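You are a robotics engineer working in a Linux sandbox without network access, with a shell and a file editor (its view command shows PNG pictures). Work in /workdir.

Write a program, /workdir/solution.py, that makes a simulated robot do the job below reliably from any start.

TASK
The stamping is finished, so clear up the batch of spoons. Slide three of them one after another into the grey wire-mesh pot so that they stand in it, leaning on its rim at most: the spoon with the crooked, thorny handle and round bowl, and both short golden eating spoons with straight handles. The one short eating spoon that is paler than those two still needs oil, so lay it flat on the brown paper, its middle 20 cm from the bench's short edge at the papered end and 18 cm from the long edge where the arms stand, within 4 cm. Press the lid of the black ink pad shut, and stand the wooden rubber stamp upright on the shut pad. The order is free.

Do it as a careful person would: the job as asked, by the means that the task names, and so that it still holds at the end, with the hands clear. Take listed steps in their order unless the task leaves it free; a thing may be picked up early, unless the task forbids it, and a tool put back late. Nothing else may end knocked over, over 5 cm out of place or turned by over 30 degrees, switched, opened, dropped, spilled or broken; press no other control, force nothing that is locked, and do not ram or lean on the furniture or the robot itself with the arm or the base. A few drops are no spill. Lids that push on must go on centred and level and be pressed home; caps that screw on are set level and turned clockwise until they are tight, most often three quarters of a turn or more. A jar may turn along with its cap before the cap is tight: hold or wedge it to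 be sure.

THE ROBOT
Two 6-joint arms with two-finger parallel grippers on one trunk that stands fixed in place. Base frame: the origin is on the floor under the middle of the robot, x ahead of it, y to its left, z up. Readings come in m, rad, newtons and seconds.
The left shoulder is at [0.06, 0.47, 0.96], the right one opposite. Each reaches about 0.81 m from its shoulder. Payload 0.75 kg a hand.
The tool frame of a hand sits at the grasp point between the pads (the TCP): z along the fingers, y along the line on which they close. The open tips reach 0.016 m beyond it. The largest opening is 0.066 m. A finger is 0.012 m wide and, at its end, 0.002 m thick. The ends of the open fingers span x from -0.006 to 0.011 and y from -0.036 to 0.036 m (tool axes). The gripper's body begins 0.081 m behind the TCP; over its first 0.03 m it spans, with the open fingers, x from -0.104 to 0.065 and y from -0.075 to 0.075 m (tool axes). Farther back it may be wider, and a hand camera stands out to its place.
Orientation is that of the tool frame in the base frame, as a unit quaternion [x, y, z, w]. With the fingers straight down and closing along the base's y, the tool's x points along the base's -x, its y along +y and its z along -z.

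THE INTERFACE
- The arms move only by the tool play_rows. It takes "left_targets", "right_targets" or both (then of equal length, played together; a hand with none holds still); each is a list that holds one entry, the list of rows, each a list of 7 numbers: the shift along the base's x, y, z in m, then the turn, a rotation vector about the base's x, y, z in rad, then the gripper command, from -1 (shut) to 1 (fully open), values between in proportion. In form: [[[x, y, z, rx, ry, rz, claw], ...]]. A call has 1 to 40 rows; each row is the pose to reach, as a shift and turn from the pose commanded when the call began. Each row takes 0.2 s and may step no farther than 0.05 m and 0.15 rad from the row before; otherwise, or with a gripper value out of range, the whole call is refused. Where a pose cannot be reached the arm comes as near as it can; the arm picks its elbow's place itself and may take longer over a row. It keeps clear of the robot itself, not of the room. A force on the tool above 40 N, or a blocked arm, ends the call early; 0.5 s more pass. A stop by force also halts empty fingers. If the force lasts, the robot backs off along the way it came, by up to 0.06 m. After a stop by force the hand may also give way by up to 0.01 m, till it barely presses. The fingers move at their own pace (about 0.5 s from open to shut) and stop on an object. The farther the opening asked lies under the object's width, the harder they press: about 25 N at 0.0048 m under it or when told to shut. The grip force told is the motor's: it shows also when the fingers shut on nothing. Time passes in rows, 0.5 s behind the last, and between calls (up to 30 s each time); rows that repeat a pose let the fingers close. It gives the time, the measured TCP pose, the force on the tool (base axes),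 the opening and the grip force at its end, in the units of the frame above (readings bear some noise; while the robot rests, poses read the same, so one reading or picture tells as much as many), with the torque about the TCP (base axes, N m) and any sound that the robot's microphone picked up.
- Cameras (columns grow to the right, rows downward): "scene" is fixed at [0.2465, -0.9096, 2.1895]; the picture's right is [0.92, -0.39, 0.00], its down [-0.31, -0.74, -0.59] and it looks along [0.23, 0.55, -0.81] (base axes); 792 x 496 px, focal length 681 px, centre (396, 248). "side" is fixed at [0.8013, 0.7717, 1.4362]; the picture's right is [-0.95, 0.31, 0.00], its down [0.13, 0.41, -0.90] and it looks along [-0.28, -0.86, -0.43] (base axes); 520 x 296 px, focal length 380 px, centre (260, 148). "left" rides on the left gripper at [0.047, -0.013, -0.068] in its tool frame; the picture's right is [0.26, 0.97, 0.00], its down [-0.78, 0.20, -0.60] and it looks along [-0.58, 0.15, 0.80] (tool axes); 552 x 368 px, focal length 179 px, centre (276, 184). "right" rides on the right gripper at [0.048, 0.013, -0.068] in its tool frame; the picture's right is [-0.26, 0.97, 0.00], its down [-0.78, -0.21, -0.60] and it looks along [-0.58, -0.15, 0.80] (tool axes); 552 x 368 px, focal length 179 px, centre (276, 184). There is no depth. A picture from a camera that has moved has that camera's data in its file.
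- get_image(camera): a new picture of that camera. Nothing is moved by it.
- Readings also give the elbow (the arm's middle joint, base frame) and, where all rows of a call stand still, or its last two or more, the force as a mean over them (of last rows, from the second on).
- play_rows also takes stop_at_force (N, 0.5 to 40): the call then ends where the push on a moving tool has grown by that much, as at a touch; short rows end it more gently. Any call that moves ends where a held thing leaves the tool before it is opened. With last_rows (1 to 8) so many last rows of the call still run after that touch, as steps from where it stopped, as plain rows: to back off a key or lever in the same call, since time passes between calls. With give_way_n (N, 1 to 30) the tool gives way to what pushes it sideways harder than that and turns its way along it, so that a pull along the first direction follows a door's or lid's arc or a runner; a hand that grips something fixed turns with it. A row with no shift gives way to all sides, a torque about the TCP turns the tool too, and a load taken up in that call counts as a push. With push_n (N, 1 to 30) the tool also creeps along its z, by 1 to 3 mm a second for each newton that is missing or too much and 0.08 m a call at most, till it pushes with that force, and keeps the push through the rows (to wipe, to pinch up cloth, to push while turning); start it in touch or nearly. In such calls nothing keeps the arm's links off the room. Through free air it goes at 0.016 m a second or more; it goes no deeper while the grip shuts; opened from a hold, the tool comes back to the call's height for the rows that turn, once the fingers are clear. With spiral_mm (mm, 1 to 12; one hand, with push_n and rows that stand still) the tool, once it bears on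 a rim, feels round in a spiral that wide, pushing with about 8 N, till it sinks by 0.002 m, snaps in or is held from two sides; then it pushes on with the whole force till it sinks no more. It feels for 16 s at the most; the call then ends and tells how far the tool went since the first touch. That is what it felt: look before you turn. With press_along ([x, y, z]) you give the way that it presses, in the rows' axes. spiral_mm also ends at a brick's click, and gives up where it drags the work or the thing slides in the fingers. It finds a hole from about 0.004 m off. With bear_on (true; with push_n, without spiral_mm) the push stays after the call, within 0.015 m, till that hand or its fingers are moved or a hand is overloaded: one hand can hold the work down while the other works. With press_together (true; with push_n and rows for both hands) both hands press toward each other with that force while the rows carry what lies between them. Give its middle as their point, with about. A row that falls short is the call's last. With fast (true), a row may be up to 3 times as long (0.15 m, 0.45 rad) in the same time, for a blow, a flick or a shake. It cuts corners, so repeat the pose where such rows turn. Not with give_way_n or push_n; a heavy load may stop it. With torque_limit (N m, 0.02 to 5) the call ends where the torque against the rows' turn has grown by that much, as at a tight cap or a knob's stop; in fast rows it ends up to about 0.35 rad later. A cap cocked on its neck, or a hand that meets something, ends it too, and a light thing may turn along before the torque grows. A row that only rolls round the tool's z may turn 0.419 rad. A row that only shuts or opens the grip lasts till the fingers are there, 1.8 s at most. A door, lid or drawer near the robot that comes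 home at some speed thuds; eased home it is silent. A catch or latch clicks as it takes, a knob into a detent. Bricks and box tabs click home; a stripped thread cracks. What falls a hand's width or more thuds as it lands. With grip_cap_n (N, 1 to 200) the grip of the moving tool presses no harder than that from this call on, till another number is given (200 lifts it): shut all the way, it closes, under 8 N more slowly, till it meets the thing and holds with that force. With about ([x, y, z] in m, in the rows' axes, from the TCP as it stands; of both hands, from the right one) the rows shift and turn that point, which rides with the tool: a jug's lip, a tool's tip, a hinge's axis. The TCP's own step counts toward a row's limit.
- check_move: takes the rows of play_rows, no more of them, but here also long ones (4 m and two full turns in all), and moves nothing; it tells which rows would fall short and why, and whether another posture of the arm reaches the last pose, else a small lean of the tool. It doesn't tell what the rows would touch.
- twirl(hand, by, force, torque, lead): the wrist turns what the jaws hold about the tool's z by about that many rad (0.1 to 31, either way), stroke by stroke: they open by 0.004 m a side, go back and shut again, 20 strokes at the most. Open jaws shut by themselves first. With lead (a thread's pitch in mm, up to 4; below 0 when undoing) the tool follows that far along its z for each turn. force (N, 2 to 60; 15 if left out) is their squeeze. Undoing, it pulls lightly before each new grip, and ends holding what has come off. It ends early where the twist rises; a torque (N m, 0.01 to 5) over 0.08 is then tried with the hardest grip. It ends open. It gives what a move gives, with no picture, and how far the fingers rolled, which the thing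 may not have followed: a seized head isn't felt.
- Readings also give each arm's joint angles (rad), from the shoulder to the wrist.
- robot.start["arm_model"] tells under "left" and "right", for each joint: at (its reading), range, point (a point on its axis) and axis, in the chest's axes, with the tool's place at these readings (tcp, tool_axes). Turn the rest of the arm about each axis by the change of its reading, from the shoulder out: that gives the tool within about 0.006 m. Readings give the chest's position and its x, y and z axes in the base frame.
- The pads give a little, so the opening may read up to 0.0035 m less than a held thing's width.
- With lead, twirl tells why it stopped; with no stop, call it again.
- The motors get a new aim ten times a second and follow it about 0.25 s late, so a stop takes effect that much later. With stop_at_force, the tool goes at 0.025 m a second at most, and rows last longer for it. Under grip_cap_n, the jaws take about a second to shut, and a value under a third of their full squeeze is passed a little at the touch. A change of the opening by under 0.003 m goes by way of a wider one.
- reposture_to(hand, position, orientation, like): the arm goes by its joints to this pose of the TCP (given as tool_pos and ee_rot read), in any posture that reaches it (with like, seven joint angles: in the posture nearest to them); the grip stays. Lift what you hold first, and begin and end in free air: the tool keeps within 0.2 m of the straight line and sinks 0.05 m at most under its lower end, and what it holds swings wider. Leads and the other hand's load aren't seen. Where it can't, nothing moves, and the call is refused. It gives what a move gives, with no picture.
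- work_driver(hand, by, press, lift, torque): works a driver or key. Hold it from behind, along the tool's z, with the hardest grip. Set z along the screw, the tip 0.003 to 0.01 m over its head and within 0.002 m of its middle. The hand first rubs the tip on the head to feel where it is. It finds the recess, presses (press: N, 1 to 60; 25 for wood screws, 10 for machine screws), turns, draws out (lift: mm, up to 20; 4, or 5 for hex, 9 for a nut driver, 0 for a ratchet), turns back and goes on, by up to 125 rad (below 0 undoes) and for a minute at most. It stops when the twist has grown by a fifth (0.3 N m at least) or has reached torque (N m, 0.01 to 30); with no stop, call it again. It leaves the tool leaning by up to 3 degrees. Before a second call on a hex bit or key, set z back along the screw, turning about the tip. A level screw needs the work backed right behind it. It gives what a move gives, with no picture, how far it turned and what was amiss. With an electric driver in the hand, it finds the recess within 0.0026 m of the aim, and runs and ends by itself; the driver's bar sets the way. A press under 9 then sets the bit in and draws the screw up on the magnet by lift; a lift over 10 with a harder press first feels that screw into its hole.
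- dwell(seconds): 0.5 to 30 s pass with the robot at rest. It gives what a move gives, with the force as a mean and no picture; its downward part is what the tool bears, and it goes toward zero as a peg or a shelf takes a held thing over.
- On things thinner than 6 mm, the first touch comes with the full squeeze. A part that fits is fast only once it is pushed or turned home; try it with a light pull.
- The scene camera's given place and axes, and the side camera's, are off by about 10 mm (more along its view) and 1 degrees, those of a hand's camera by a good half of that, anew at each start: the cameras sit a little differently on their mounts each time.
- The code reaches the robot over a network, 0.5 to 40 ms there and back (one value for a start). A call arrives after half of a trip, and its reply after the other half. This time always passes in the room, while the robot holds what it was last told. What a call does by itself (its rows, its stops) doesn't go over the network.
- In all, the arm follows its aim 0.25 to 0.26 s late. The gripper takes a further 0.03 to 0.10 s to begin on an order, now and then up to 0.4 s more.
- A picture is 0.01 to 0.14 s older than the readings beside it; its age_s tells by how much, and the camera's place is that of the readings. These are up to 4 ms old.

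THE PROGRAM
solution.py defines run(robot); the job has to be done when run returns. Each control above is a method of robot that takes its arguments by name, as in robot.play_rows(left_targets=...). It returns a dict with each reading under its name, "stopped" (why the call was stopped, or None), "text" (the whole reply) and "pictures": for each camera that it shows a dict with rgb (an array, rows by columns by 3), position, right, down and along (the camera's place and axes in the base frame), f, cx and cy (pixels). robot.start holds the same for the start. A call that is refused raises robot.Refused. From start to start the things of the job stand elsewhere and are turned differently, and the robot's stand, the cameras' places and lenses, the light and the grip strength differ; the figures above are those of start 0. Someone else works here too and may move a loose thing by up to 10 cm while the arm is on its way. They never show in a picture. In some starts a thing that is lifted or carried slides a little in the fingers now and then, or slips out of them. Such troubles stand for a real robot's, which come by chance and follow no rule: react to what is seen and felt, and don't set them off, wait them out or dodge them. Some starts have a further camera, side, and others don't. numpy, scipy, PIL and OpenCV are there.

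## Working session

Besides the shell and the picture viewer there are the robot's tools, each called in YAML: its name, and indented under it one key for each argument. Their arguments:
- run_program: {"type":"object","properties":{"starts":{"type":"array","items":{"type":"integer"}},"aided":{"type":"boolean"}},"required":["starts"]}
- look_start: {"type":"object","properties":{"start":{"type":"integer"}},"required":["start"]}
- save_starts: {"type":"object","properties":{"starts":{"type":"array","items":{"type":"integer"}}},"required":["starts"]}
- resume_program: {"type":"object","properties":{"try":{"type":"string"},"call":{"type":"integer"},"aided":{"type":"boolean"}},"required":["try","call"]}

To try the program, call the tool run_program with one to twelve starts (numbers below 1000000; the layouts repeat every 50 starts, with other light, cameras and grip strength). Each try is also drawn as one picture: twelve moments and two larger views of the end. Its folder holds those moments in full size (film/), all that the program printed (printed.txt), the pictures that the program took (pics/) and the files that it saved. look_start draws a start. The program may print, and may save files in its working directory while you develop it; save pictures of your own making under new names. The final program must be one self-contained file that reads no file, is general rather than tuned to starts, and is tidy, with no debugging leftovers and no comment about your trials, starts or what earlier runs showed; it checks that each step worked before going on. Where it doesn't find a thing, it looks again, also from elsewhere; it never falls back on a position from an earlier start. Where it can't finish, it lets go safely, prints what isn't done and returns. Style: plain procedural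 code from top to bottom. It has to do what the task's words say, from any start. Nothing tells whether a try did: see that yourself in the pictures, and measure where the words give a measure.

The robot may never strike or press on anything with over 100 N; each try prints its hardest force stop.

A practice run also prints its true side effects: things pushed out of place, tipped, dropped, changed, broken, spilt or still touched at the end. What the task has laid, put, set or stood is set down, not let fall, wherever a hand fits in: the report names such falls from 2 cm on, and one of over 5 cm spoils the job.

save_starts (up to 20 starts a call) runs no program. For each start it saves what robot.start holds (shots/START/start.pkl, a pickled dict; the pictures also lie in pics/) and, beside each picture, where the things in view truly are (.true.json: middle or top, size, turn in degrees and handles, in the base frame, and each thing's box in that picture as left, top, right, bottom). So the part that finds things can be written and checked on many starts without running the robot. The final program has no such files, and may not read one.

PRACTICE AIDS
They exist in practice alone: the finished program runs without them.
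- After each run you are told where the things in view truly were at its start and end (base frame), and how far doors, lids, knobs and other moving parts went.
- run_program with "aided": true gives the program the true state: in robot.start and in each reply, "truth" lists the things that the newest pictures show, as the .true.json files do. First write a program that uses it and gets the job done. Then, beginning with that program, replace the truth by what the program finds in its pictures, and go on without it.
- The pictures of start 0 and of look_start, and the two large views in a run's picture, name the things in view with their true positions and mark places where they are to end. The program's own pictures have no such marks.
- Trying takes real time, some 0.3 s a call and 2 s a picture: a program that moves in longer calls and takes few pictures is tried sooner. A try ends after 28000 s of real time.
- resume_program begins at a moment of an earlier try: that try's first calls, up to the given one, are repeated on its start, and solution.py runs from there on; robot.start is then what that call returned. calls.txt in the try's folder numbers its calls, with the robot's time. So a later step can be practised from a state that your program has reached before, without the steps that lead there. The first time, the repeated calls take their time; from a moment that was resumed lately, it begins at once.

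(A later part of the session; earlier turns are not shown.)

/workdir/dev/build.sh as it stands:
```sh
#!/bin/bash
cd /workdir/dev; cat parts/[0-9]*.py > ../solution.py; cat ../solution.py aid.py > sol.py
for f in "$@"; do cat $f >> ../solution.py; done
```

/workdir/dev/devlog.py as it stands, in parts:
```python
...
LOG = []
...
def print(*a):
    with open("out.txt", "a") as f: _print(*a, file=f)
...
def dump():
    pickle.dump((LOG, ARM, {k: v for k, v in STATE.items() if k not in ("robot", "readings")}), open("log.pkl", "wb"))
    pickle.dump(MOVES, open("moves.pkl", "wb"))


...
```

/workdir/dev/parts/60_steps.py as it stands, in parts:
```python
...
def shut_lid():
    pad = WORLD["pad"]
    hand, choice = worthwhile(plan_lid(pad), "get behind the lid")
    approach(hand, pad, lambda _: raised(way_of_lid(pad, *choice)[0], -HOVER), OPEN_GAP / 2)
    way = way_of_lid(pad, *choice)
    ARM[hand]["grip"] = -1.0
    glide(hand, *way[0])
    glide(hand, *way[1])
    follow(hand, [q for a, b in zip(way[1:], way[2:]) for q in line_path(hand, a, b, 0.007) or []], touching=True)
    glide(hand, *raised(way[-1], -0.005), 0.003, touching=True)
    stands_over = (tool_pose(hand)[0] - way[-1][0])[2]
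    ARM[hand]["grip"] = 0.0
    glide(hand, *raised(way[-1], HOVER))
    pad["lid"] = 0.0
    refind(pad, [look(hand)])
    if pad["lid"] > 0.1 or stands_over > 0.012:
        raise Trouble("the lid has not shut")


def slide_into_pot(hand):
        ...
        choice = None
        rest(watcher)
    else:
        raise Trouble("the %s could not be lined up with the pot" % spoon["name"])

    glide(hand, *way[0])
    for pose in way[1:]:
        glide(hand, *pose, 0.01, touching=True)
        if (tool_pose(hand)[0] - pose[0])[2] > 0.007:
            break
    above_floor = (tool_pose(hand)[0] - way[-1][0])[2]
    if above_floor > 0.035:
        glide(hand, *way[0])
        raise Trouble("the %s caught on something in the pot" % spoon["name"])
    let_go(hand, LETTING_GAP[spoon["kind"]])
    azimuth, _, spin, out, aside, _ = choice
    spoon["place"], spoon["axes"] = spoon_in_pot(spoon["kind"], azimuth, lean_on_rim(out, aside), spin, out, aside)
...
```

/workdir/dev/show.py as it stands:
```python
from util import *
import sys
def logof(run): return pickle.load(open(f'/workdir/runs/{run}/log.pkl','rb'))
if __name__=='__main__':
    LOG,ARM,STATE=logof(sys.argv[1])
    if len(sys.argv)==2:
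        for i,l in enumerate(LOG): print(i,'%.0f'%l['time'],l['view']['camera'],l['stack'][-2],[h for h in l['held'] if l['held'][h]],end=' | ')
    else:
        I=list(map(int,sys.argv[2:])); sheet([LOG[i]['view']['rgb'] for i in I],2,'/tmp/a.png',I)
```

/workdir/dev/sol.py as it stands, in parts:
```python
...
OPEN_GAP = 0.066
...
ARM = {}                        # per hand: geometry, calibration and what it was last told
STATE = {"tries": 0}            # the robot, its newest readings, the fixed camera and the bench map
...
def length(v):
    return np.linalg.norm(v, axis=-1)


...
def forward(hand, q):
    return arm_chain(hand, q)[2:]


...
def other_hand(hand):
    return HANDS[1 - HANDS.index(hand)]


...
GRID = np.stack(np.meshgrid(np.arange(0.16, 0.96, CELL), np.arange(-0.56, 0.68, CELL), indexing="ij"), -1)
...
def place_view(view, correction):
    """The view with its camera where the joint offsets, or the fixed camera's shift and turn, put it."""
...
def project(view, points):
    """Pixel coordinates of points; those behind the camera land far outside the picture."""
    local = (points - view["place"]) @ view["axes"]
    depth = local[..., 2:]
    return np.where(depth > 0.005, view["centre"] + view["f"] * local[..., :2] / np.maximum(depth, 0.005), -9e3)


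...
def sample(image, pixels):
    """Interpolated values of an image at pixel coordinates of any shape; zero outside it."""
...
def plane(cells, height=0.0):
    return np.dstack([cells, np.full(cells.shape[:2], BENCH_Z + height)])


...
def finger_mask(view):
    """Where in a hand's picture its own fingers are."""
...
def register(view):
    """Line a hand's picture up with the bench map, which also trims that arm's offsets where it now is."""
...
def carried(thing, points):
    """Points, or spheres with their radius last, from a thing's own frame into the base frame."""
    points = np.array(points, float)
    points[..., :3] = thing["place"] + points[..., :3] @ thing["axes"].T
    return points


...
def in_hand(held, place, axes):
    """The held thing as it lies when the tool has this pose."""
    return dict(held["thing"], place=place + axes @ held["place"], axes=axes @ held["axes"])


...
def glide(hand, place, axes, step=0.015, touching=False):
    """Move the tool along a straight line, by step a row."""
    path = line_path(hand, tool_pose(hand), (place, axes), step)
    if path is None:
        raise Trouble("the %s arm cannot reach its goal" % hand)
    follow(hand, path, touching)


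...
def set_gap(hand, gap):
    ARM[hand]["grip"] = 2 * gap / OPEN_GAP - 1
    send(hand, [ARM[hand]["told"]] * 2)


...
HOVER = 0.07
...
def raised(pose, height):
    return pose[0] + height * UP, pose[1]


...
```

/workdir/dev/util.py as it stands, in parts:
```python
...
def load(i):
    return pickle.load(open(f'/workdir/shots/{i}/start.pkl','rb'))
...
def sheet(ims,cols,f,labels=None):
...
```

run_program:
  starts: [1,4,5,7,10,11]
  aided: true

```text
start 1: the program ran to its end; ended at 119 s after 54 calls; force stops 0; side effects: eating is still touched; picture: runs/013_start1/film.png
truly, at the start (base frame, m): round thorn spoon middle [0.581, -0.17, 0.889], turned 162.0 degrees; brush pot top [0.431, -0.044, 0.884], turned -155.0 degrees; finished eating spoon middle [0.489, 0.07, 0.886], turned 14.0 degrees; finished eating spoon middle [0.49, -0.26, 0.886], turned 0.0 degrees; sanded eating spoon middle [0.49, -0.32, 0.886], turned 0.0 degrees; papered oiling area top [0.73, -0.12, 0.88], turned 90.0 degrees; ink pad lid middle [0.445, 0.21, 0.924], turned to 100.5 degrees (shut 0.0, open 180.0); rubber stamp middle [0.317, 0.021, 0.919], turned 95.0 degrees; ink pad middle [0.439, 0.259, 0.887], turned -173.0 degrees; oil pump middle [0.475, 0.4, 1.074], slid to -0.0 (shut 0.0, open 0.013); brush pot middle [0.431, -0.044, 0.929], turned -155.0 degrees; oil jar middle [0.687, 0.075, 0.912], turned 52.0 degrees; oil jar lid middle [0.675, 0.335, 0.885], turned 90.0 degrees
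truly, at the end (base frame, m): round thorn spoon middle [0.581, -0.17, 0.889], turned 162.0 degrees; brush pot top [0.431, -0.044, 0.884], turned -155.0 degrees; finished eating spoon middle [0.442, -0.047, 1.086], turned 6.0 degrees; finished eating spoon middle [0.49, -0.26, 0.886], turned 0.0 degrees; sanded eating spoon middle [0.49, -0.32, 0.886], turned 0.0 degrees; papered oiling area top [0.73, -0.12, 0.88], turned 90.0 degrees; ink pad lid middle [0.452, 0.259, 0.895], turned to -0.0 degrees (shut 0.0, open 180.0); rubber stamp middle [0.317, 0.021, 0.919], turned 95.0 degrees; ink pad middle [0.452, 0.26, 0.887], turned -174.0 degrees; brush pot middle [0.431, -0.044, 0.929], turned -155.0 degrees; square spatula middle [0.745, -0.081, 0.887], turned -177.0 degrees; oil-stained kraft paper middle [0.729, -0.138, 0.88]; oil jar middle [0.687, 0.075, 0.912], turned 52.0 degrees; wadded black rag middle [0.782, 0.07, 0.911]; long flared spatula middle [0.877, -0.232, 0.886], turned -179.0 degrees; rag jar middle [0.782, 0.07, 0.912], turned 76.0 degrees
truly, parts that move: ink pad lid turns from 0 (shut) to 180 (open) degrees: 100.5 at the start, -0 to 100.5 on the way, -0 at the end; oil pump slides from 0 (shut) to 13 (open) mm: -0 at the start, -0 to -0 on the way, -0 at the end

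start 4: the program ran to its end; ended at 127 s after 59 calls; force stops 0; side effects: eating is still touched; picture: runs/013_start4/film.png
truly, at the start (base frame, m): round thorn spoon middle [0.581, -0.17, 0.889], turned 162.0 degrees; brush pot top [0.407, -0.084, 0.884], turned 78.0 degrees; finished eating spoon middle [0.516, 0.051, 0.886], turned 171.0 degrees; finished eating spoon middle [0.49, -0.26, 0.886], turned 0.0 degrees; sanded eating spoon middle [0.497, -0.317, 0.886], turned 1.0 degrees; papered oiling area top [0.73, -0.12, 0.88], turned 90.0 degrees; ink pad lid middle [0.53, 0.205, 0.924], turned to 100.5 degrees (shut 0.0, open 180.0); rubber stamp middle [0.368, 0.206, 0.919], turned 46.0 degrees; ink pad middle [0.521, 0.157, 0.887], turned -11.0 degrees; brush pot middle [0.407, -0.084, 0.929], turned 78.0 degrees; oil pump middle [0.475, 0.4, 1.074], slid to -0.0 (shut 0.0, open 0.013); oil jar middle [0.687, 0.075, 0.912], turned 52.0 degrees
truly, at the end (base frame, m): round thorn spoon middle [0.581, -0.17, 0.889], turned 162.0 degrees; brush pot top [0.407, -0.084, 0.884], turned 78.0 degrees; finished eating spoon middle [0.426, -0.083, 1.096], turned 0.0 degrees; finished eating spoon middle [0.49, -0.259, 0.886], turned 0.0 degrees; sanded eating spoon middle [0.497, -0.316, 0.886], turned 1.0 degrees; papered oiling area top [0.73, -0.12, 0.88], turned 90.0 degrees; ink pad lid middle [0.508, 0.16, 0.895], turned to -0.0 degrees (shut 0.0, open 180.0); rubber stamp middle [0.368, 0.206, 0.919], turned 46.0 degrees; ink pad middle [0.508, 0.159, 0.887], turned -11.0 degrees; brush pot middle [0.407, -0.084, 0.929], turned 78.0 degrees; oil-stained kraft paper middle [0.728, -0.138, 0.88]; square spatula middle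 [0.745, -0.081, 0.887], turned -177.0 degrees; oil jar middle [0.687, 0.075, 0.912], turned 52.0 degrees; long flared spatula middle [0.877, -0.232, 0.886], turned -179.0 degrees; long cooking spoon middle [0.881, -0.16, 0.888], turned 173.0 degrees; wadded black rag middle [0.782, 0.07, 0.911]
truly, parts that move: ink pad lid turns from 0 (shut) to 180 (open) degrees: 100.5 at the start, -0 to 100.5 on the way, -0 at the end; oil pump slides from 0 (shut) to 13 (open) mm: -0 at the start, -0 to -0 on the way, -0 at the end

start 5: the program ran to its end; ended at 372 s after 186 calls; force stops 0; side effects: none; picture: runs/013_start5/film.png
truly, at the start (base frame, m): round thorn spoon middle [0.581, -0.17, 0.889], turned 162.0 degrees; brush pot top [0.39, -0.108, 0.884], turned -130.0 degrees; finished eating spoon middle [0.49, 0.061, 0.886], turned 0.0 degrees; finished eating spoon middle [0.49, -0.259, 0.886], turned 0.0 degrees; sanded eating spoon middle [0.49, -0.319, 0.886], turned 0.0 degrees; papered oiling area top [0.73, -0.12, 0.88], turned 90.0 degrees; ink pad lid middle [0.515, 0.158, 0.924], turned to 100.5 degrees (shut 0.0, open 180.0); rubber stamp middle [0.384, 0.213, 0.919], turned -80.0 degrees; ink pad middle [0.564, 0.159, 0.887], turned 92.0 degrees; brush pot middle [0.39, -0.108, 0.929], turned -130.0 degrees; oil pump middle [0.474, 0.4, 1.074], slid to -0.0 (shut 0.0, open 0.013); oil jar middle [0.687, 0.075, 0.912], turned 52.0 degrees
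truly, at the end (base frame, m): round thorn spoon middle [0.415, -0.143, 0.976], turned -22.0 degrees; brush pot top [0.391, -0.115, 0.884], turned -122.0 degrees; finished eating spoon middle [0.4, -0.1, 0.962], turned 0.0 degrees; finished eating spoon middle [0.405, -0.118, 0.958], turned 0.0 degrees; sanded eating spoon middle [0.482, -0.172, 0.887], turned -75.0 degrees; papered oiling area top [0.73, -0.12, 0.88], turned 90.0 degrees; ink pad lid middle [0.565, 0.169, 0.895], turned to -0.0 degrees (shut 0.0, open 180.0); rubber stamp middle [0.564, 0.164, 0.936], turned -15.0 degrees; ink pad middle [0.566, 0.169, 0.887], turned 92.0 degrees; oil pump middle [0.474, 0.4, 1.074], slid to -0.0 (shut 0.0, open 0.013); warming plate plug middle [0.365, 0.66, 0.975], turned 90.0 degrees; warming plate cord middle [0.4, 0.612, 0.894]; brush pot middle [0.391, -0.115, 0.929], turned -122.0 degrees; oil warming pan middle [0.605, 0.625, 1.02], turned 90.0 degrees
truly, parts that move: ink pad lid turns from 0 (shut) to 180 (open) degrees: 100.5 at the start, -0 to 100.5 on the way, -0 at the end; oil pump slides from 0 (shut) to 13 (open) mm: -0 at the start, -0 to -0 on the way, -0 at the end

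start 7: the program ran to its end; ended at 345 s after 179 calls; force stops 0; side effects: none; picture: runs/013_start7/film.png
truly, at the start (base frame, m): round thorn spoon middle [0.631, -0.12, 0.889], turned 162.0 degrees; brush pot top [0.442, -0.045, 0.884], turned -141.0 degrees; finished eating spoon middle [0.554, 0.072, 0.886], turned 6.0 degrees; finished eating spoon middle [0.54, -0.21, 0.886], turned 0.0 degrees; sanded eating spoon middle [0.54, -0.27, 0.886], turned 0.0 degrees; papered oiling area top [0.78, -0.07, 0.88], turned 90.0 degrees; ink pad lid middle [0.449, 0.187, 0.924], turned to 100.5 degrees (shut 0.0, open 180.0); rubber stamp middle [0.38, 0.088, 0.919], turned -143.0 degrees; ink pad middle [0.462, 0.235, 0.887], turned 164.0 degrees; brush pot middle [0.442, -0.045, 0.929], turned -141.0 degrees; oil pump middle [0.525, 0.45, 1.074], slid to -0.0 (shut 0.0, open 0.013)
truly, at the end (base frame, m): round thorn spoon middle [0.459, -0.076, 0.981], turned -2.0 degrees; brush pot top [0.443, -0.053, 0.884], turned -144.0 degrees; finished eating spoon middle [0.457, -0.056, 0.958], turned -11.0 degrees; finished eating spoon middle [0.456, -0.036, 0.965], turned 2.0 degrees; sanded eating spoon middle [0.533, -0.125, 0.886], turned 74.0 degrees; papered oiling area top [0.78, -0.07, 0.88], turned 90.0 degrees; ink pad lid middle [0.451, 0.239, 0.895], turned to -0.0 degrees (shut 0.0, open 180.0); rubber stamp middle [0.453, 0.228, 0.936], turned -19.0 degrees; ink pad middle [0.451, 0.24, 0.887], turned 165.0 degrees; oil pump middle [0.525, 0.45, 1.074], slid to -0.0 (shut 0.0, open 0.013)
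truly, parts that move: ink pad lid turns from 0 (shut) to 180 (open) degrees: 100.5 at the start, -0 to 100.5 on the way, -0 at the end; oil pump slides from 0 (shut) to 13 (open) mm: -0 at the start, -0 to -0 on the way, -0 at the end

start 10: the program ran to its end; ended at 339 s after 173 calls; force stops 0; side effects: none; picture: runs/013_start10/film.png
truly, at the start (base frame, m): round thorn spoon middle [0.581, -0.17, 0.889], turned 162.0 degrees; brush pot top [0.377, -0.034, 0.884], turned -44.0 degrees; finished eating spoon middle [0.511, 0.088, 0.886], turned -178.0 degrees; finished eating spoon middle [0.49, -0.259, 0.886], turned 0.0 degrees; sanded eating spoon middle [0.49, -0.319, 0.886], turned 0.0 degrees; papered oiling area top [0.73, -0.12, 0.88], turned 90.0 degrees; ink pad lid middle [0.526, 0.246, 0.924], turned to 100.5 degrees (shut 0.0, open 180.0); rubber stamp middle [0.351, 0.237, 0.919], turned -117.0 degrees; ink pad middle [0.573, 0.26, 0.887], turned 107.0 degrees; oil pump middle [0.474, 0.4, 1.074], slid to -0.0 (shut 0.0, open 0.013); brush pot middle [0.377, -0.034, 0.929], turned -44.0 degrees; oil jar middle [0.687, 0.075, 0.912], turned 52.0 degrees
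truly, at the end (base frame, m): round thorn spoon middle [0.407, -0.059, 0.974], turned -5.0 degrees; brush pot top [0.378, -0.035, 0.884], turned -44.0 degrees; finished eating spoon middle [0.393, -0.034, 0.958], turned 3.0 degrees; finished eating spoon middle [0.385, -0.012, 0.964], turned 24.0 degrees; sanded eating spoon middle [0.469, -0.164, 0.886], turned -12.0 degrees; papered oiling area top [0.73, -0.12, 0.88], turned 90.0 degrees; ink pad lid middle [0.572, 0.271, 0.895], turned to -0.0 degrees (shut 0.0, open 180.0); rubber stamp middle [0.571, 0.263, 0.936], turned -49.0 degrees; ink pad middle [0.572, 0.271, 0.887], turned 108.0 degrees; oil pump middle [0.474, 0.4, 1.074], slid to -0.0 (shut 0.0, open 0.013); warming plate plug middle [0.365, 0.66, 0.975], turned 90.0 degrees; warming plate cord middle [0.4, 0.612, 0.894]; brush pot middle [0.378, -0.035, 0.929], turned -44.0 degrees; oil warming pan middle [0.605, 0.625, 1.02], turned 90.0 degrees
truly, parts that move: ink pad lid turns from 0 (shut) to 180 (open) degrees: 100.5 at the start, -0 to 100.5 on the way, -0 at the end; oil pump slides from 0 (shut) to 13 (open) mm: -0 at the start, -0 to -0 on the way, -0 at the end

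start 11: the program ran to its end; ended at 342 s after 181 calls; force stops 0; side effects: none; picture: runs/013_start11/film.png
truly, at the start (base frame, m): round thorn spoon middle [0.631, -0.17, 0.889], turned 162.0 degrees; brush pot top [0.459, -0.045, 0.884], turned 24.0 degrees; finished eating spoon middle [0.555, 0.072, 0.886], turned -1.0 degrees; finished eating spoon middle [0.54, -0.259, 0.886], turned 0.0 degrees; sanded eating spoon middle [0.54, -0.319, 0.886], turned 0.0 degrees; papered oiling area top [0.78, -0.12, 0.88], turned 90.0 degrees; ink pad lid middle [0.537, 0.143, 0.924], turned to 100.5 degrees (shut 0.0, open 180.0); rubber stamp middle [0.415, 0.2, 0.919], turned 138.0 degrees; ink pad middle [0.557, 0.188, 0.887], turned 156.0 degrees; brush pot middle [0.459, -0.045, 0.929], turned 24.0 degrees; oil pump middle [0.524, 0.4, 1.074], slid to -0.0 (shut 0.0, open 0.013)
truly, at the end (base frame, m): round thorn spoon middle [0.463, -0.017, 0.968], turned 90.0 degrees; brush pot top [0.457, -0.049, 0.884], turned 29.0 degrees; finished eating spoon middle [0.471, -0.056, 0.958], turned -8.0 degrees; finished eating spoon middle [0.462, -0.072, 0.966], turned -13.0 degrees; sanded eating spoon middle [0.516, -0.162, 0.886], turned -110.0 degrees; papered oiling area top [0.78, -0.12, 0.88], turned 90.0 degrees; ink pad lid middle [0.545, 0.192, 0.895], turned to -0.0 degrees (shut 0.0, open 180.0); rubber stamp middle [0.544, 0.192, 0.936], turned 141.0 degrees; ink pad middle [0.545, 0.192, 0.887], turned 156.0 degrees; oil pump middle [0.524, 0.4, 1.074], slid to -0.0 (shut 0.0, open 0.013); warming plate cord middle [0.45, 0.612, 0.894]
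truly, parts that move: ink pad lid turns from 0 (shut) to 180 (open) degrees: 100.5 at the start, -0 to 100.5 on the way, -0 at the end; oil pump slides from 0 (shut) to 13 (open) mm: -0 at the start, -0 to -0 on the way, -0 at the end
```

```bash
cd /workdir/runs; for s in 1 4 5 7 10 11; do echo "== $s"; cat 013_start$s/out.txt | cut -c1-230; done
```

```text
== 1
  t=83 moved pad [13.  1.  0.] yaw -174.0 tilt 0 ['_run_code', '<module>', 'run', 'shut_lid', 'look']
  held golden spoon 1 left off [-4. -7.  2.] tilt 77 believed 78.0 gap 0.0208
TROUBLE t=119 golden spoon 1 the golden spoon 1 caught on something in the pot
    then finished eating spoon [0.442, -0.047, 1.086] 6.0 78 [1.0, 1.171] 
    then finished eating spoon [0.49, -0.26, 0.886] 0.0 0 [0.88, 0.893] 
GAVE UP the golden spoon 1 caught on something in the pot
== 4
  t=85 moved pad [-13.   2.   0.] yaw -11.0 tilt 0 ['_run_code', '<module>', 'run', 'shut_lid', 'look']
  held golden spoon 1 left off [6. 0. 5.] tilt 81 believed 81.0 gap 0.0201
TROUBLE t=127 golden spoon 1 the golden spoon 1 caught on something in the pot
    then finished eating spoon [0.426, -0.083, 1.096] 0.0 82 [1.01, 1.182] 
    then finished eating spoon [0.49, -0.259, 0.886] 0.0 0 [0.88, 0.893] 
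GAVE UP the golden spoon 1 caught on something in the pot
== 5
  t=87 moved pad [ 2. 10.  0.] yaw 92.0 tilt 0 ['_run_code', '<module>', 'run', 'shut_lid', 'look']
  held golden spoon 2 right off [ 3. -5.  0.] tilt 81 believed 81.0 gap 0.0215
  potted golden spoon 2 off [-16.  -5.  -7.] rel [14. -4. 78.] tilt 56 pot yaw -130.0
  held golden spoon 1 left off [ 3. -5. -5.] tilt 81 believed 82.0 gap 0.0217
  potted golden spoon 1 off [-8. -9. -1.] rel [11. 13. 83.] tilt 63 pot yaw -130.0
  held thorn spoon right off [-0. -5.  5.] tilt 82 believed 82.0 gap 0.0067
  t=263 moved pot [-3. -7.  0.] yaw -123.0 tilt 0 ['run', '<lambda>', 'pot_spoon', 'slide_into_pot', 'look']
  potted thorn spoon off [ 9.  9. -7.] rel [ 25. -28.  96.] tilt 85 pot yaw -123.0
  t=296 moved pale spoon [ 0. -7.  0.] yaw -75.0 tilt 3 ['<module>', 'run', 'lay_pale_spoon', 'lay_down', 'look']
  held stamp left off [-3. -5.  1.] tilt 3 believed 2.0 gap 0.0285
  t=335 moved stamp [-4. -6. -1.] yaw -15.0 tilt 0 ['_run_code', '<module>', 'run', 'stand_stamp', 'look']
== 7
  t=84 moved pad [-11.   5.   0.] yaw 165.0 tilt 0 ['_run_code', '<module>', 'run', 'shut_lid', 'look']
  t=110 moved pot [ 2. -7.  0.] yaw -141.0 tilt 0 ['run', '<lambda>', 'pot_spoon', 'slide_into_pot', 'look']
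  held golden spoon 1 left off [-9. -1. -3.] tilt 66 believed 63.0 gap 0.0225
  potted golden spoon 1 off [-11.  -4.   0.] rel [11. -9. 78.] tilt 56 pot yaw -146.0
  t=147 moved golden spoon 2 [ 3. -4.  0.] yaw 0.0 tilt 0 ['<lambda>', 'pot_spoon', 'pick_up', 'approach', 'look']
  held golden spoon 2 right off [ 3. -2.  3.] tilt 82 believed 81.0 gap 0.0203
  potted golden spoon 2 off [  4. -14.  -3.] rel [15. 16. 85.] tilt 67 pot yaw -146.0
  held thorn spoon right off [-1. -6.  3.] tilt 80 believed 79.0 gap 0.0066
  t=242 moved pot [-1. -4.  0.] yaw -144.0 tilt 0 ['run', '<lambda>', 'pot_spoon', 'slide_into_pot', 'look']
  potted thorn spoon off [-16.  -2.   7.] rel [ 16. -23. 101.] tilt 69 pot yaw -144.0
  t=252 moved pale spoon [ 3. -4.  0.] yaw 1.0 tilt 0 ['run', 'lay_pale_spoon', 'pick_up', 'approach', 'look']
  t=295 moved stamp [ 1. -4.  0.] yaw -149.0 tilt 0 ['run', 'stand_stamp', 'pick_up', 'approach', 'look']
  held stamp left off [ 3. -7.  1.] tilt 8 believed 2.0 gap 0.0272
  t=313 moved stamp [  1. -11.  -0.] yaw -19.0 tilt 0 ['_run_code', '<module>', 'run', 'stand_stamp', 'look']
== 10
  t=86 moved pad [-1. 11.  0.] yaw 108.0 tilt 0 ['_run_code', '<module>', 'run', 'shut_lid', 'look']
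  held golden spoon 1 left off [ 2. -5.  5.] tilt 82 believed 82.0 gap 0.0206
  potted golden spoon 1 off [-16.   1.  -8.] rel [14.  1. 78.] tilt 55 pot yaw -44.0
  held golden spoon 2 right off [ 4. -4. -3.] tilt 80 believed 80.0 gap 0.0217
  potted golden spoon 2 off [-4. -9. -3.] rel [ 8. 20. 83.] tilt 65 pot yaw -44.0
  held thorn spoon right off [ 2. -3.  6.] tilt 72 believed 79.0 gap 0.0063
  potted thorn spoon off [-0.  4. -4.] rel [ 28. -24.  94.] tilt 84 pot yaw -44.0
  held stamp left off [ 4. -5.  2.] tilt 7 believed 0.0 gap 0.0278
  t=306 moved stamp [ 0. -8.  1.] yaw -49.0 tilt 0 ['_run_code', '<module>', 'run', 'stand_stamp', 'look']
== 11
  t=83 moved pad [-12.   4.   0.] yaw 156.0 tilt 0 ['_run_code', '<module>', 'run', 'shut_lid', 'look']
  held golden spoon 1 left off [-5. -3.  2.] tilt 81 believed 81.0 gap 0.0212
  potted golden spoon 1 off [-12.  -5.  -2.] rel [13. -3. 78.] tilt 55 pot yaw 24.0
  held golden spoon 2 right off [-1. -1.  1.] tilt 81 believed 81.0 gap 0.0208
  t=194 moved pot [-3. -4.  0.] yaw 29.0 tilt 0 ['run', '<lambda>', 'pot_spoon', 'slide_into_pot', 'look']
  potted golden spoon 2 off [-8.  6.  1.] rel [ -1. -25.  89.] tilt 82 pot yaw 29.0
  held thorn spoon right off [-6. -0. -3.] tilt 84 believed 84.0 gap 0.0087
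  potted thorn spoon off [  4.  -0. -19.] rel [ 6. 32. 88.] tilt 88 pot yaw 29.0
  t=284 moved pale spoon [-6. -1.  0.] yaw -110.0 tilt 0 ['<module>', 'run', 'lay_pale_spoon', 'lay_down', 'look']
  held stamp left off [-2. -1.  1.] tilt 2 believed 0.0 gap 0.0278
```

```bash
cd /workdir/dev && cat > mv.py <<'E'
from show import *
import sol as S, sys
run=sys.argv[1]; LOG,ARM,STATE=logof(run); S.ARM.update(ARM); M=pickle.load(open(f'../runs/{run}/moves.pkl','rb'))
for i,m in enumerate(M):
    if int(sys.argv[2])<=i<int(sys.argv[3]):
        h=m['hand']; o=ARM[h]['usual offset']; p,a=S.forward(h,m['q']+o); g,b=S.forward(h,m['path'][-1]+o)
        print(i,h[0],'T' if m['touching'] else ' ',len(m['path']),(g*1000).round(),'err',((p-g)*1000).round(),'q',m['q'].round(2),'dq',((m['path'][-1]-m['q0'])*1000).round().clip(-99,99),'e',((m['q']-m['path'][-1])*1000).round())
E
python3 mv.py 013_start1 12 40; python3 mv.py 013_start4 24 40
```

```text
12 l   12 [ 450.  176. 1013.] err [-3. -3. -7.] q [ 0.71  0.67  0.76 -0.1   1.93 -0.83] dq [ 99.  99. -99. -99.   0. -99.] e [  7.  24. -17.   2.  23.  13.]
13 l   1 [ 449.  176. 1013.] err [-0. -0. -7.] q [ 0.7   0.66  0.78 -0.1   1.91 -0.84] dq [ -8. -24.  17.   1. -22. -12.] e [ 1. 10.  8. -1. -4. -4.]
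14 l   4 [449. 176. 953.] err [-1.  2. -0.] q [ 0.7   0.63  1.01 -0.09  1.7  -0.81] dq [ -1. -24.  99.  10. -99.  40.] e [-3. -6. 12.  2. -4. -5.]
15 l T 24 [438. 270. 909.] err [-1.  1.  5.] q [ 0.56  0.41  1.52 -0.12  1.38 -0.89] dq [-99. -99.  99. -30. -99. -77.] e [ -1. -18.  11.  -1.  -3.  -5.]
16 l T 4 [438. 270. 904.] err [-1.  2.  9.] q [ 0.56  0.4   1.52 -0.13  1.38 -0.89] dq [  1.  24.  -3.   0. -11.   8.] e [ -1. -26.  10.  -6.   2.  -6.]
17 l   5 [438. 270. 979.] err [-0.  0.  4.] q [ 0.56  0.35  1.36 -0.11  1.58 -0.93] dq [  1. -41. -99.  10.  99. -35.] e [ -2. -11.   3.   3.  -4.  -6.]
18 l   18 [509.  76. 972.] err [ 0. -4. -1.] q [ 0.75  0.83  0.59 -0.06  1.51  0.99] dq [ 99.  99. -99.  80. -17.  99.] e [ 12. -29.  63. -23. -60.  19.]
19 l   3 [509.  75. 926.] err [-0.  1. -7.] q [ 0.74  0.83  0.74 -0.04  1.39  1.  ] dq [-10.  -8.  99.  21. -99.   3.] e [ 1. 15. -4. -7.  6.  3.]
20 l   1 [509.  75. 910.] err [-0.  0. -4.] q [ 0.74  0.83  0.8  -0.03  1.33  1.  ] dq [ -1. -13.  54.   6. -58.   2.] e [-2.  6. -0.  6.  2. -2.]
21 l   2 [509.  75. 901.] err [1. 0. 2.] q [ 0.74  0.82  0.82 -0.04  1.31  1.  ] dq [  2.  -3.  25.  -7. -29.   5.] e [-2. -1. -6.  2.  4. -5.]
22 l   1 [509.  75. 901.] err [-1.  0. -0.] q [ 0.75  0.82  0.84 -0.04  1.29  1.  ] dq [ 2.  1.  6. -2. -4.  5.] e [  3.  -8.  17.  -8. -13.   2.]
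23 l   3 [509.  75. 946.] err [-1. -1.  9.] q [ 0.74  0.81  0.66 -0.03  1.46  0.99] dq [ -5.  10. -99.  11.  99. -18.] e [  1. -13.  -5.   8.   5.   2.]
24 l   16 [ 436.  -38. 1112.] err [ 3. -2. -4.] q [ 1.21  0.64  1.12 -1.58  1.12  1.79] dq [ 99. -99.  99. -99. -99.  99.] e [ -2.  24. -21. -12.   9.   6.]
25 l   1 [ 436.  -38. 1102.] err [ 2. -0. -1.] q [ 1.21  0.63  1.15 -1.58  1.11  1.82] dq [  2. -16.  42.  -2.  -7.  25.] e [-2.  9. -9. -3.  4. -0.]
26 r   14 [ 493. -200. 1115.] err [ 6. -6. -6.] q [ 0.25  0.56  0.82  0.83  1.81 -1.05] dq [-99.  99. -99.  99. -98. -99.] e [-21.  -6.  42.  15. -30.  -7.]
27 l   1 [ 436.  -38. 1102.] err [-0.  0. -1.] q [ 1.21  0.62  1.16 -1.57  1.1   1.82] dq [-0. -4.  4.  3. -2.  0.] e [ 0. -3.  5.  5. -3.  2.]
28 l T 3 [ 435.  -37. 1078.] err [-2.  2.  9.] q [ 1.21  0.62  1.21 -1.61  1.12  1.88] dq [  1.  22.  45. -37.  10.  75.] e [  2. -13.  -3.   1.   6.  -9.]
29 l   2 [ 436.  -38. 1102.] err [-1. -2.  2.] q [ 1.21  0.62  1.16 -1.58  1.11  1.82] dq [ -3.  -6. -47.  31. -13. -68.] e [ 3.  1. -4. -7.  0.  3.]
24 l   30 [ 414.  -83. 1119.] err [  1. -11. -10.] q [ 1.24  0.82  0.53 -0.97  1.15  1.11] dq [ 99.  28. -99. -99. -99.  99.] e [ -5. -33. 100.   6. -93.  -1.]
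25 l   2 [ 414.  -83. 1109.] err [0. 1. 0.] q [ 1.24  0.83  0.52 -1.    1.22  1.17] dq [  5.   2.  -7. -23.  61.  57.] e [ 0.  1. -2. -2.  5.  0.]
26 r   14 [ 492. -228. 1104.] err [ 2. -2.  1.] q [ 0.21  0.62  0.74  0.87  1.9  -1.16] dq [-99.  99. -99.  99.   8. -99.] e [-13.  -7.  25.  24. -14.  -0.]
27 l   1 [ 414.  -82. 1108.] err [ -0.  -2. -10.] q [ 1.24  0.83  0.55 -1.    1.2   1.18] dq [-1. -2. 10. -1. -9.  2.] e [ 1.  6. 21. -6. -9. 12.]
28 l T 2 [ 415.  -83. 1081.] err [-1.  0.  5.] q [ 1.24  0.8   0.65 -1.03  1.17  1.27] dq [ -2. -40.  99. -32. -51.  99.] e [  2.   5. -26.   6.  15. -16.]
29 l T 4 [ 415.  -83. 1054.] err [1. 1. 5.] q [ 1.24  0.79  0.76 -1.07  1.12  1.38] dq [ -2. -12.  99. -43. -59.  99.] e [ -2.   3. -20.   1.  10.  -3.]
30 l T 4 [ 416.  -83. 1027.] err [1. 1. 8.] q [ 1.24  0.79  0.85 -1.11  1.08  1.46] dq [  1.   4.  96. -36. -46.  87.] e [ -1.  -4. -14.  -2.   9.  -5.]
31 l   5 [ 414.  -82. 1108.] err [0. 4. 9.] q [ 1.24  0.8   0.54 -1.    1.21  1.18] dq [  3.  38. -99.  99.  99. -99.] e [ -3. -22.  13.  -0.   0.   9.]
```

```bash
cd /workdir/dev && python3 - <<'E'
def sub(f,a,b):
    s=open(f).read(); assert s.count(a)==1,(f,a,s.count(a)); open(f,'w').write(s.replace(a,b))
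sub('parts/60_steps.py','''    ARM[hand]["grip"] = 0.0
    glide(hand, *raised(way[-1], HOVER))
''','''    glide(hand, *raised(way[-1], HOVER))
    set_gap(hand, OPEN_GAP)
''')
sub('parts/60_steps.py','''[2] > 0.007:''','''[2] > 0.014:''')
E
for s in 1 5 7 11; do python3 chk.py 013_start$s | tail -12 | cut -c1-150 | head -9; done; python3 - <<'E'
from show import *
L=logof('013_start7')[0]; sheet([l['view']['rgb'] for l in L[:8]],3,'/tmp/a.png',range(8))
E
```

```text
right  n 292 err [ 7.7  9.6 -0.3] [-0.14  0.26  0.64] reg [ 8.2  8.6 -0.1]
right  n 184 err [ 5.8  7.7 -0.4] [-0.26 -0.06  0.65] reg [ 6.8  7.6 -0.4]
right  n 232 err [ 8.1  5.4 -0.7] [ 0.11 -0.11  0.62] reg [ 7.1  6.1 -0.8]
right  n 229 err [ 9.6  7.4 -1. ] [ 0.2  -0.05  0.55] reg [ 9.1  7.4 -0.4]
left  n 273 err [ 3.5  7.3 -0.5] [-0.25 -0.22  0.46] reg [ 3.8  7.3 -0.5]
left  n 176 err [5.5 5.3 0.3] [-0.31 -0.1   0.43] reg [ 6.3  6.1 -0.1]
left  n 324 err [ 3.2  7.9 -0.2] [0.28 0.23 0.64] reg [3.1 7.5 0.5]
left  n 184 err [3.  5.5 1. ] [0.23 0.3  0.78] reg [3.1 5.6 0.6]
left  n 226 err [ 4.4  7.1 -0.3] [-0.04  0.2   0.63] reg [4.5 7.2 0. ]
left  n 178 err [0.1 4.9 1. ] [-0.22 -0.12  0.26] reg [0.7 5.2 0. ]
left  n 294 err [-0.4  6.1 -0.9] [0.16 0.22 0.37] reg [-1.   6.   0.5]
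left  n 157 err [-2.1  5.4 -0.2] [0.05 0.05 0.44] reg [-1.9  5.4 -0.2]
left  n 125 err [-1.2  5.  -0.3] [-0.01 -0.12  0.19] reg [-0.7  6.2 -0.3]
left  n 150 err [0.3 4.7 3.1] [-0.13 -0.49  0.06] reg [ 0.2  6.2 -0.2]
right  n 105 err [1.6 6.2 0.6] [-0.09 -0.04  0.28] reg [ 1.4  6.8 -0.2]
left  n 96 err [-0.5  5.2  0.8] [ 0.14  0.05 -0.03] reg [0.3 6.4 1.3]
right  n 51 err [ 2.5  7.3 -0.5] [-0.01  0.17 -0.12] reg [1.9 7.7 0.1]
left  n 87 err [-1.3  4.7  0.6] [ 0.27  0.04 -0.05] reg [-0.3  6.2  1.6]
left  n 123 err [-0.5  2.2  1.1] [ 0.06 -0.11  0.76] reg [-0.8  1.4  1. ]
left  n 286 err [-4.3  7.4  2.3] [ 0.24 -0.04  0.79] reg [-4.9  6.6  2.1]
left  n 129 err [-9.1  3.4  2.5] [0.34 0.01 1.41] reg [-6.5  3.2  1.6]
left  n 89 err [-1.   5.7  2.3] [-0.05  0.01  1.18] reg [-1.8  4.2  1. ]
left  n 107 err [-2.1  5.8  3.3] [-0.08  0.06  0.98] reg [-3.   4.7  0.8]
left  n 127 err [1.4 7.7 2.8] [ 0.03 -0.06  1.16] reg [0.8 6.4 0.8]
right  n 68 err [12.6 -2.   2.1] [ 0.3  -0.2   1.58] reg [11.   0.4  1.8]
left  n 3 err [-74.7 123.6 251.9] [-80.52   9.33   4.46] reg [-74.4 123.6 252.3]
right  n 77 err [11.5 -2.2  1.5] [ 0.4  -0.25  1.6 ] reg [10.1  0.6  1.1]
right  n 289 err [ 4.7 -0.6  2.5] [0.45 0.27 0.23] reg [ 5.1 -1.8  2.2]
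right  n 194 err [ 2.3 -1.   2.2] [-0.49 -0.15  0.47] reg [ 3.3 -0.4  2.3]
right  n 198 err [ 2.3 -2.2  2.3] [-0.04 -0.38 -0.11] reg [ 2.5 -1.6  1.6]
right  n 213 err [ 5.4 -3.3  1.6] [ 0.24 -0.21 -0.06] reg [ 4.6 -2.7  2.2]
left  n 229 err [ 4.2 -0.9  2.3] [0.03 0.01 0.18] reg [3.3 0.7 2.7]
left  n 165 err [ 2.9 -0.2 -0.1] [ 0.46 -0.46 -0.08] reg [ 2.2 -0.5  1.3]
left  n 296 err [4.  1.8 3.8] [-0.08  0.15 -0.05] reg [4.4 1.3 2.7]
left  n 111 err [1.4 1.6 2.4] [-0.21  0.02  0.45] reg [2.5 1.3 2.2]
left  n 105 err [5.9 2.3 2.6] [-0.31  0.1   0.1 ] reg [4.4 0.7 1.8]Traceback (most recent call last):
  File "/workdir/dev/chk.py", line 15, in <module>
    q,e=truepose(aspic(w),OFF[s]); A=np.array([q['right'],q['down'],q['along']]).T
        ~~~~~~~~^^^^^^^^^^^^^^^^^
  File "/workdir/dev/gthand.py", line 30, in truepose
    A,uv=match2(p,off,S,H,0.25); p,e=fit(p,A,uv)
         ~~~~~~^^^^^^^^^^^^^^^^
  File "/workdir/dev/gthand.py", line 27, in match2
    return np.array(A)+off,proj(p,np.array(B)+off)
           ~~~~~~~~~~~^~~~
ValueError: operands could not be broadcast together with shapes (0,) (3,) 
Traceback (most recent call last):
  File "/workdir/dev/chk.py", line 15, in <module>
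    q,e=truepose(aspic(w),OFF[s]); A=np.array([q['right'],q['down'],q['along']]).T
        ~~~~~~~~^^^^^^^^^^^^^^^^^
  File "/workdir/dev/gthand.py", line 30, in truepose
    A,uv=match2(p,off,S,H,0.25); p,e=fit(p,A,uv)
         ~~~~~~^^^^^^^^^^^^^^^^
  File "/workdir/dev/gthand.py", line 27, in match2
    return np.array(A)+off,proj(p,np.array(B)+off)
           ~~~~~~~~~~~^~~~
ValueError: operands could not be broadcast together with shapes (0,) (3,) 
Traceback (most recent call last):
  File "/workdir/dev/chk.py", line 15, in <module>
    q,e=truepose(aspic(w),OFF[s]); A=np.array([q['right'],q['down'],q['along']]).T
        ~~~~~~~~^^^^^^^^^^^^^^^^^
  File "/workdir/dev/gthand.py", line 30, in truepose
    A,uv=match2(p,off,S,H,0.25); p,e=fit(p,A,uv)
         ~~~~~~^^^^^^^^^^^^^^^^
  File "/workdir/dev/gthand.py", line 27, in match2
    return np.array(A)+off,proj(p,np.array(B)+off)
           ~~~~~~~~~~~^~~~
ValueError: operands could not be broadcast together with shapes (0,) (3,) 
Traceback (most recent call last):
  File "/workdir/dev/chk.py", line 15, in <module>
    q,e=truepose(aspic(w),OFF[s]); A=np.array([q['right'],q['down'],q['along']]).T
        ~~~~~~~~^^^^^^^^^^^^^^^^^
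  File "/workdir/dev/gthand.py", line 30, in truepose
    A,uv=match2(p,off,S,H,0.25); p,e=fit(p,A,uv)
         ~~~~~~^^^^^^^^^^^^^^^^
  File "/workdir/dev/gthand.py", line 27, in match2
    return np.array(A)+off,proj(p,np.array(B)+off)
           ~~~~~~~~~~~^~~~
ValueError: operands could not be broadcast together with shapes (0,) (3,) 
```

View /tmp/a.png

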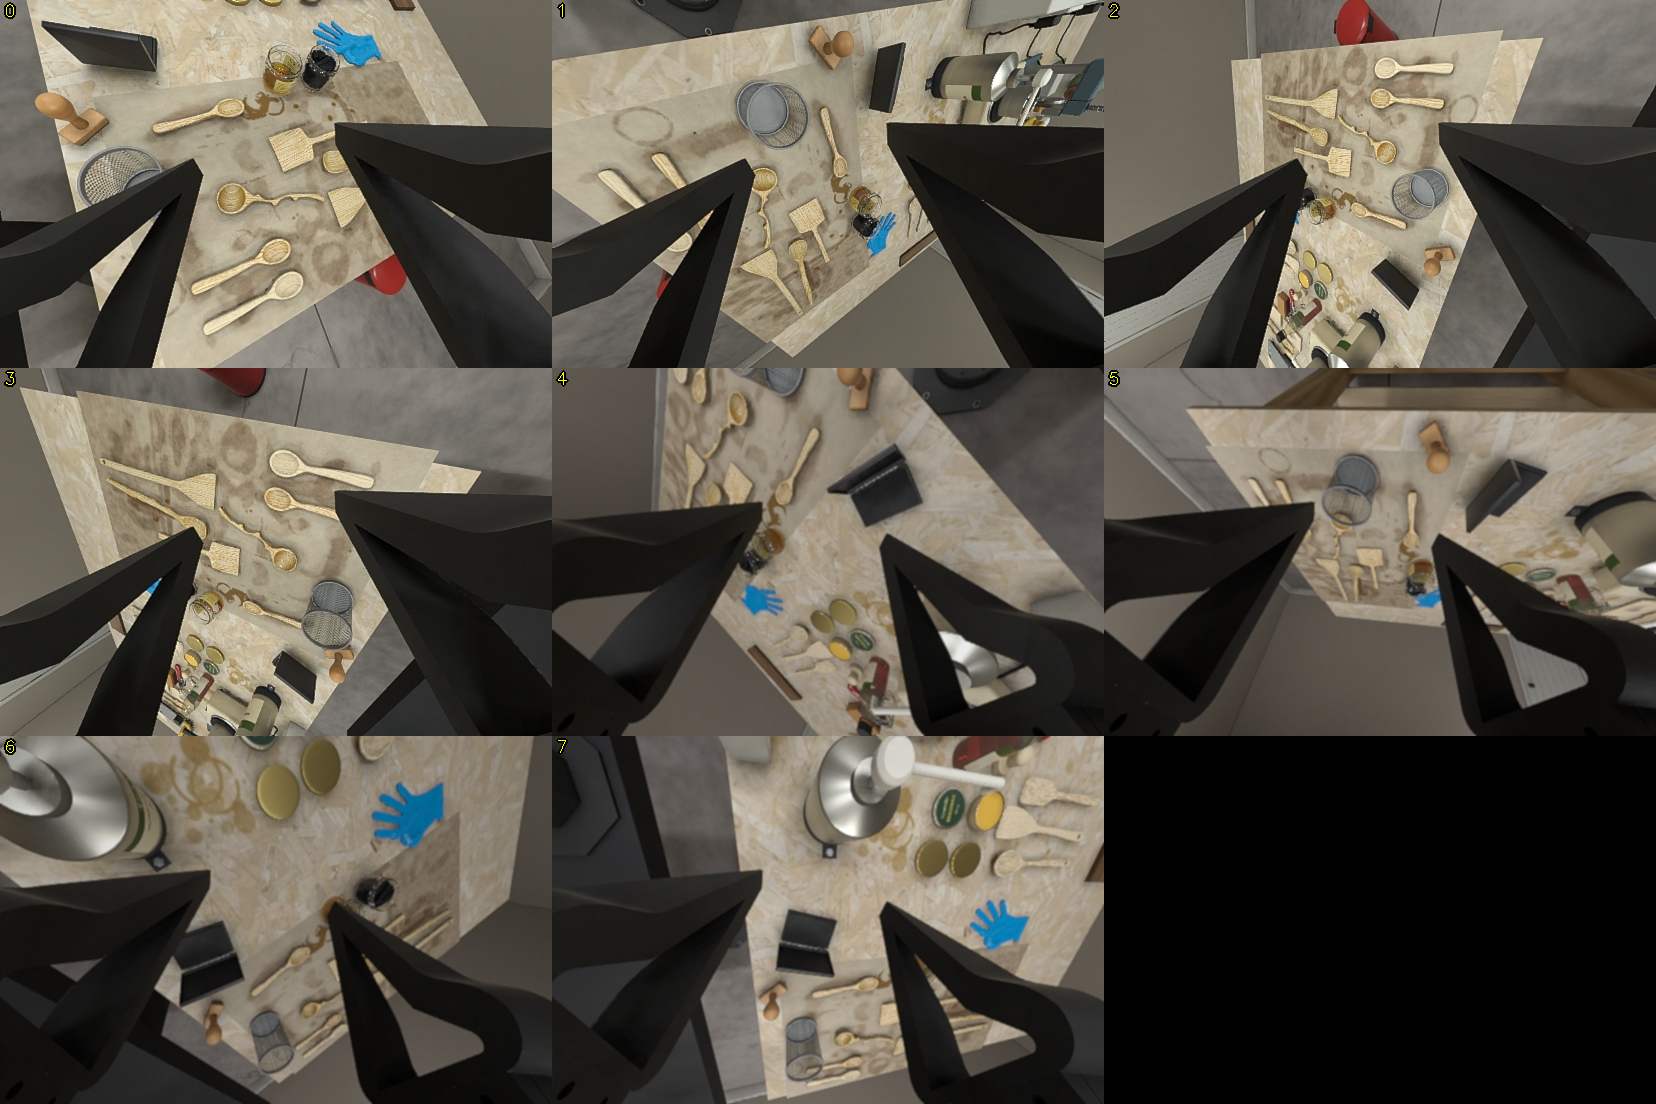

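```bash
cd /workdir/dev && ./build.sh && cat > data.py <<'E'
from show import *
import sol as S, glob
def use(run):
    LOG,ARM,STATE=logof(run); S.ARM.update(ARM); S.STATE.update(STATE); return LOG
def placed(l,reg=True):
    v=l['view']; c=v['camera']
    if c=='scene': return S.place_view(v,S.STATE['scene fix'])
    S.ARM[c]['offset']=l['offset'] if abs(l['offset']).max()>0 else S.ARM[c]['usual offset']
    return S.register(v) if reg else S.place_view(v,S.ARM[c]['offset'])
def runs(pat): return sorted(os.path.basename(os.path.dirname(f)) for f in glob.glob(f'/workdir/runs/{pat}/log.pkl'))
E
cat > /tmp/e.py <<'E'
from data import *
ims=[]
for run in runs('01[23]_*'):
    LOG=use(run)
    for i,l in enumerate(LOG):
        c=l['view']['camera']
        for h,held in l['held'].items():
            if held and c==S.other_hand(h):
                v=placed(l); sp=S.in_hand(held,*S.forward(h,l['joints'][h]+l['offsets'][h])); A=sp['axes']; cen=S.carried(sp,(0,0,.006))
                d=(v['place']-cen)@A; el=np.degrees(np.arctan2(d[2],abs(d[1]))); r=S.length(d)
                x,z=np.meshgrid(np.arange(-.115,.115,.0004),np.arange(.025,-.025,-.0004))
                n=np.array([0,d[2],-d[1]])/np.hypot(d[1],d[2])*-np.sign(d[1])
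                ims.append((abs(el),S.sample(v['rgb'],S.project(v,cen+(x[...,None]*[1,0,0]+z[...,None]*n)@A.T)),'%s %d el%.0f r%.2f'%(run,i,el,r)))
ims.sort(key=lambda a:a[0]); ims=ims[:18]
sheet([a[1] for a in ims],3,'/tmp/a.png',[a[2] for a in ims])
E
python3 - < /tmp/e.py
```

```text
(no output)
```

View /tmp/a.png

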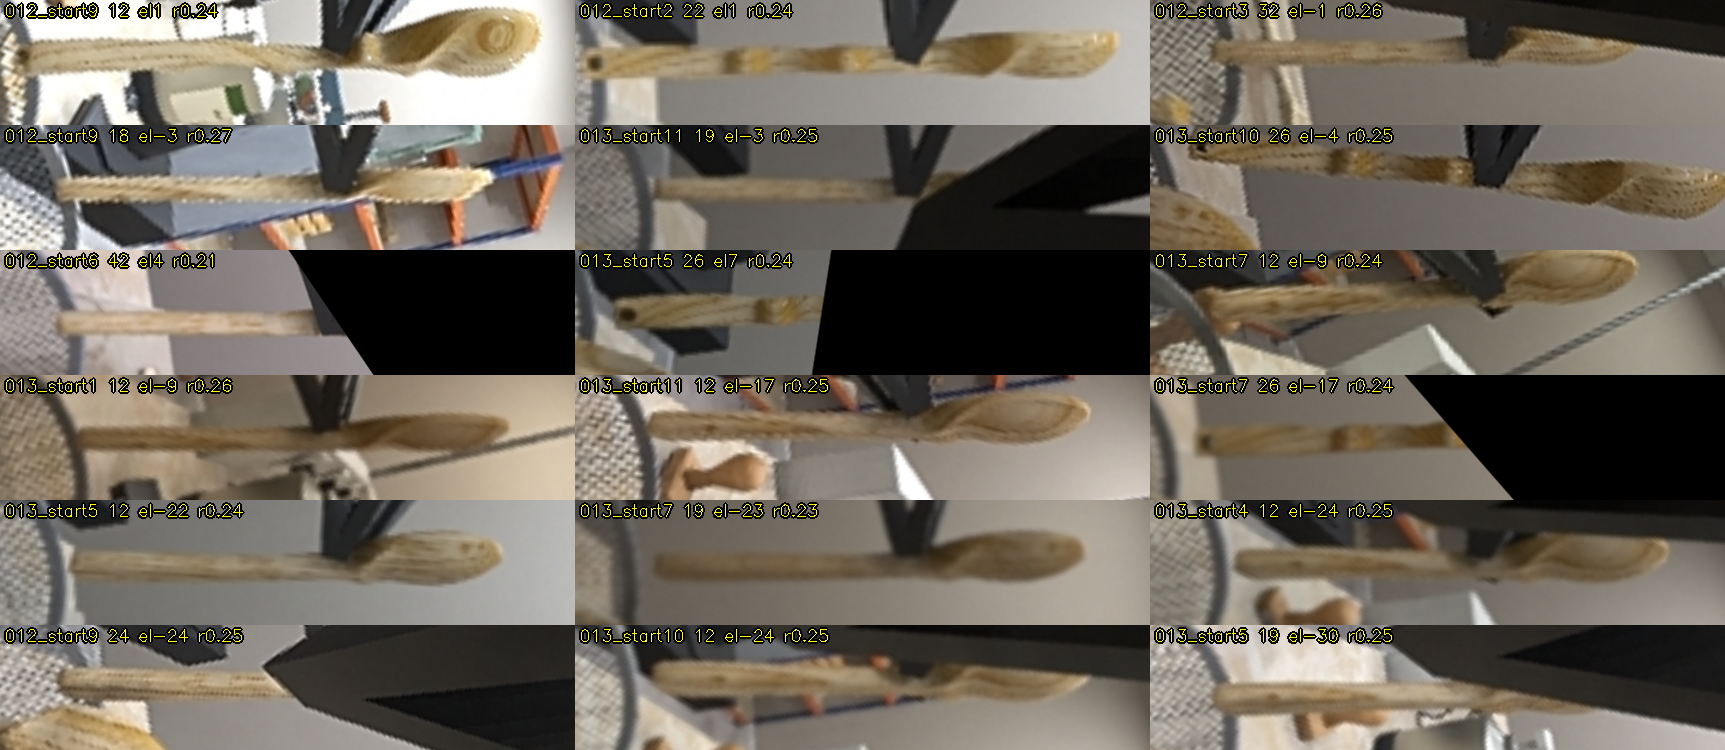

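```bash
cd /workdir/dev && cat >> data.py <<'E'
def survey(run):
    f=f'/tmp/sv_{run}.pkl'; LOG=use(run)
    if not os.path.exists(f): pickle.dump([placed(l) for l in LOG[:9]],open(f,'wb'))
    T={}
    for l in LOG[:9]:
        for t in l['truth']: T[t['name'],tuple(t.get('centre',t.get('top')))]=t
    return pickle.load(open(f,'rb')),list(T.values())
E
cat > /tmp/e.py <<'E'
from data import *
ims=[]
for run in ('013_start7','013_start5','012_start9'):
    V,T=survey(run)
    P=S.plane(S.GRID[40:330,40:520],.008); F=[];W=[]
    for v in V:
        g=np.log(v['rgb'].astype(np.float32)+12); f=np.dstack([g.mean(2),g[...,:2].mean(2)-g[...,2],g[...,0]-g[...,1]])
        ok=np.ones(g.shape[:2],np.float32) if v['camera']=='scene' else (~S.finger_mask(v)).astype(np.float32)
        px=S.project(v,P); d=S.length(P-v['place']); fp=d*d/(v['place'][2]-.88)/v['f']
        w=(S.sample(ok,px)>.99)/(1+(fp/.0025)**4); a=S.sample(f,px)
        m=(w>0)&(a[...,0]>np.percentile(a[...,0][w>0],40)); a=a-np.median(a[m],0)
        F.append(a);W.append(w)
    F=np.array(F);W=np.array(W)[...,None]; M=(F*W).sum(0)/(W.sum(0)+1e-6)
    for k,s in enumerate((250,500,900)): ims.append((128+s*M[::-1,::-1,k]).clip(0,255))
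sheet(ims,3,'/tmp/a.png')
E
python3 - < /tmp/e.py
```

```text
(no output)
```

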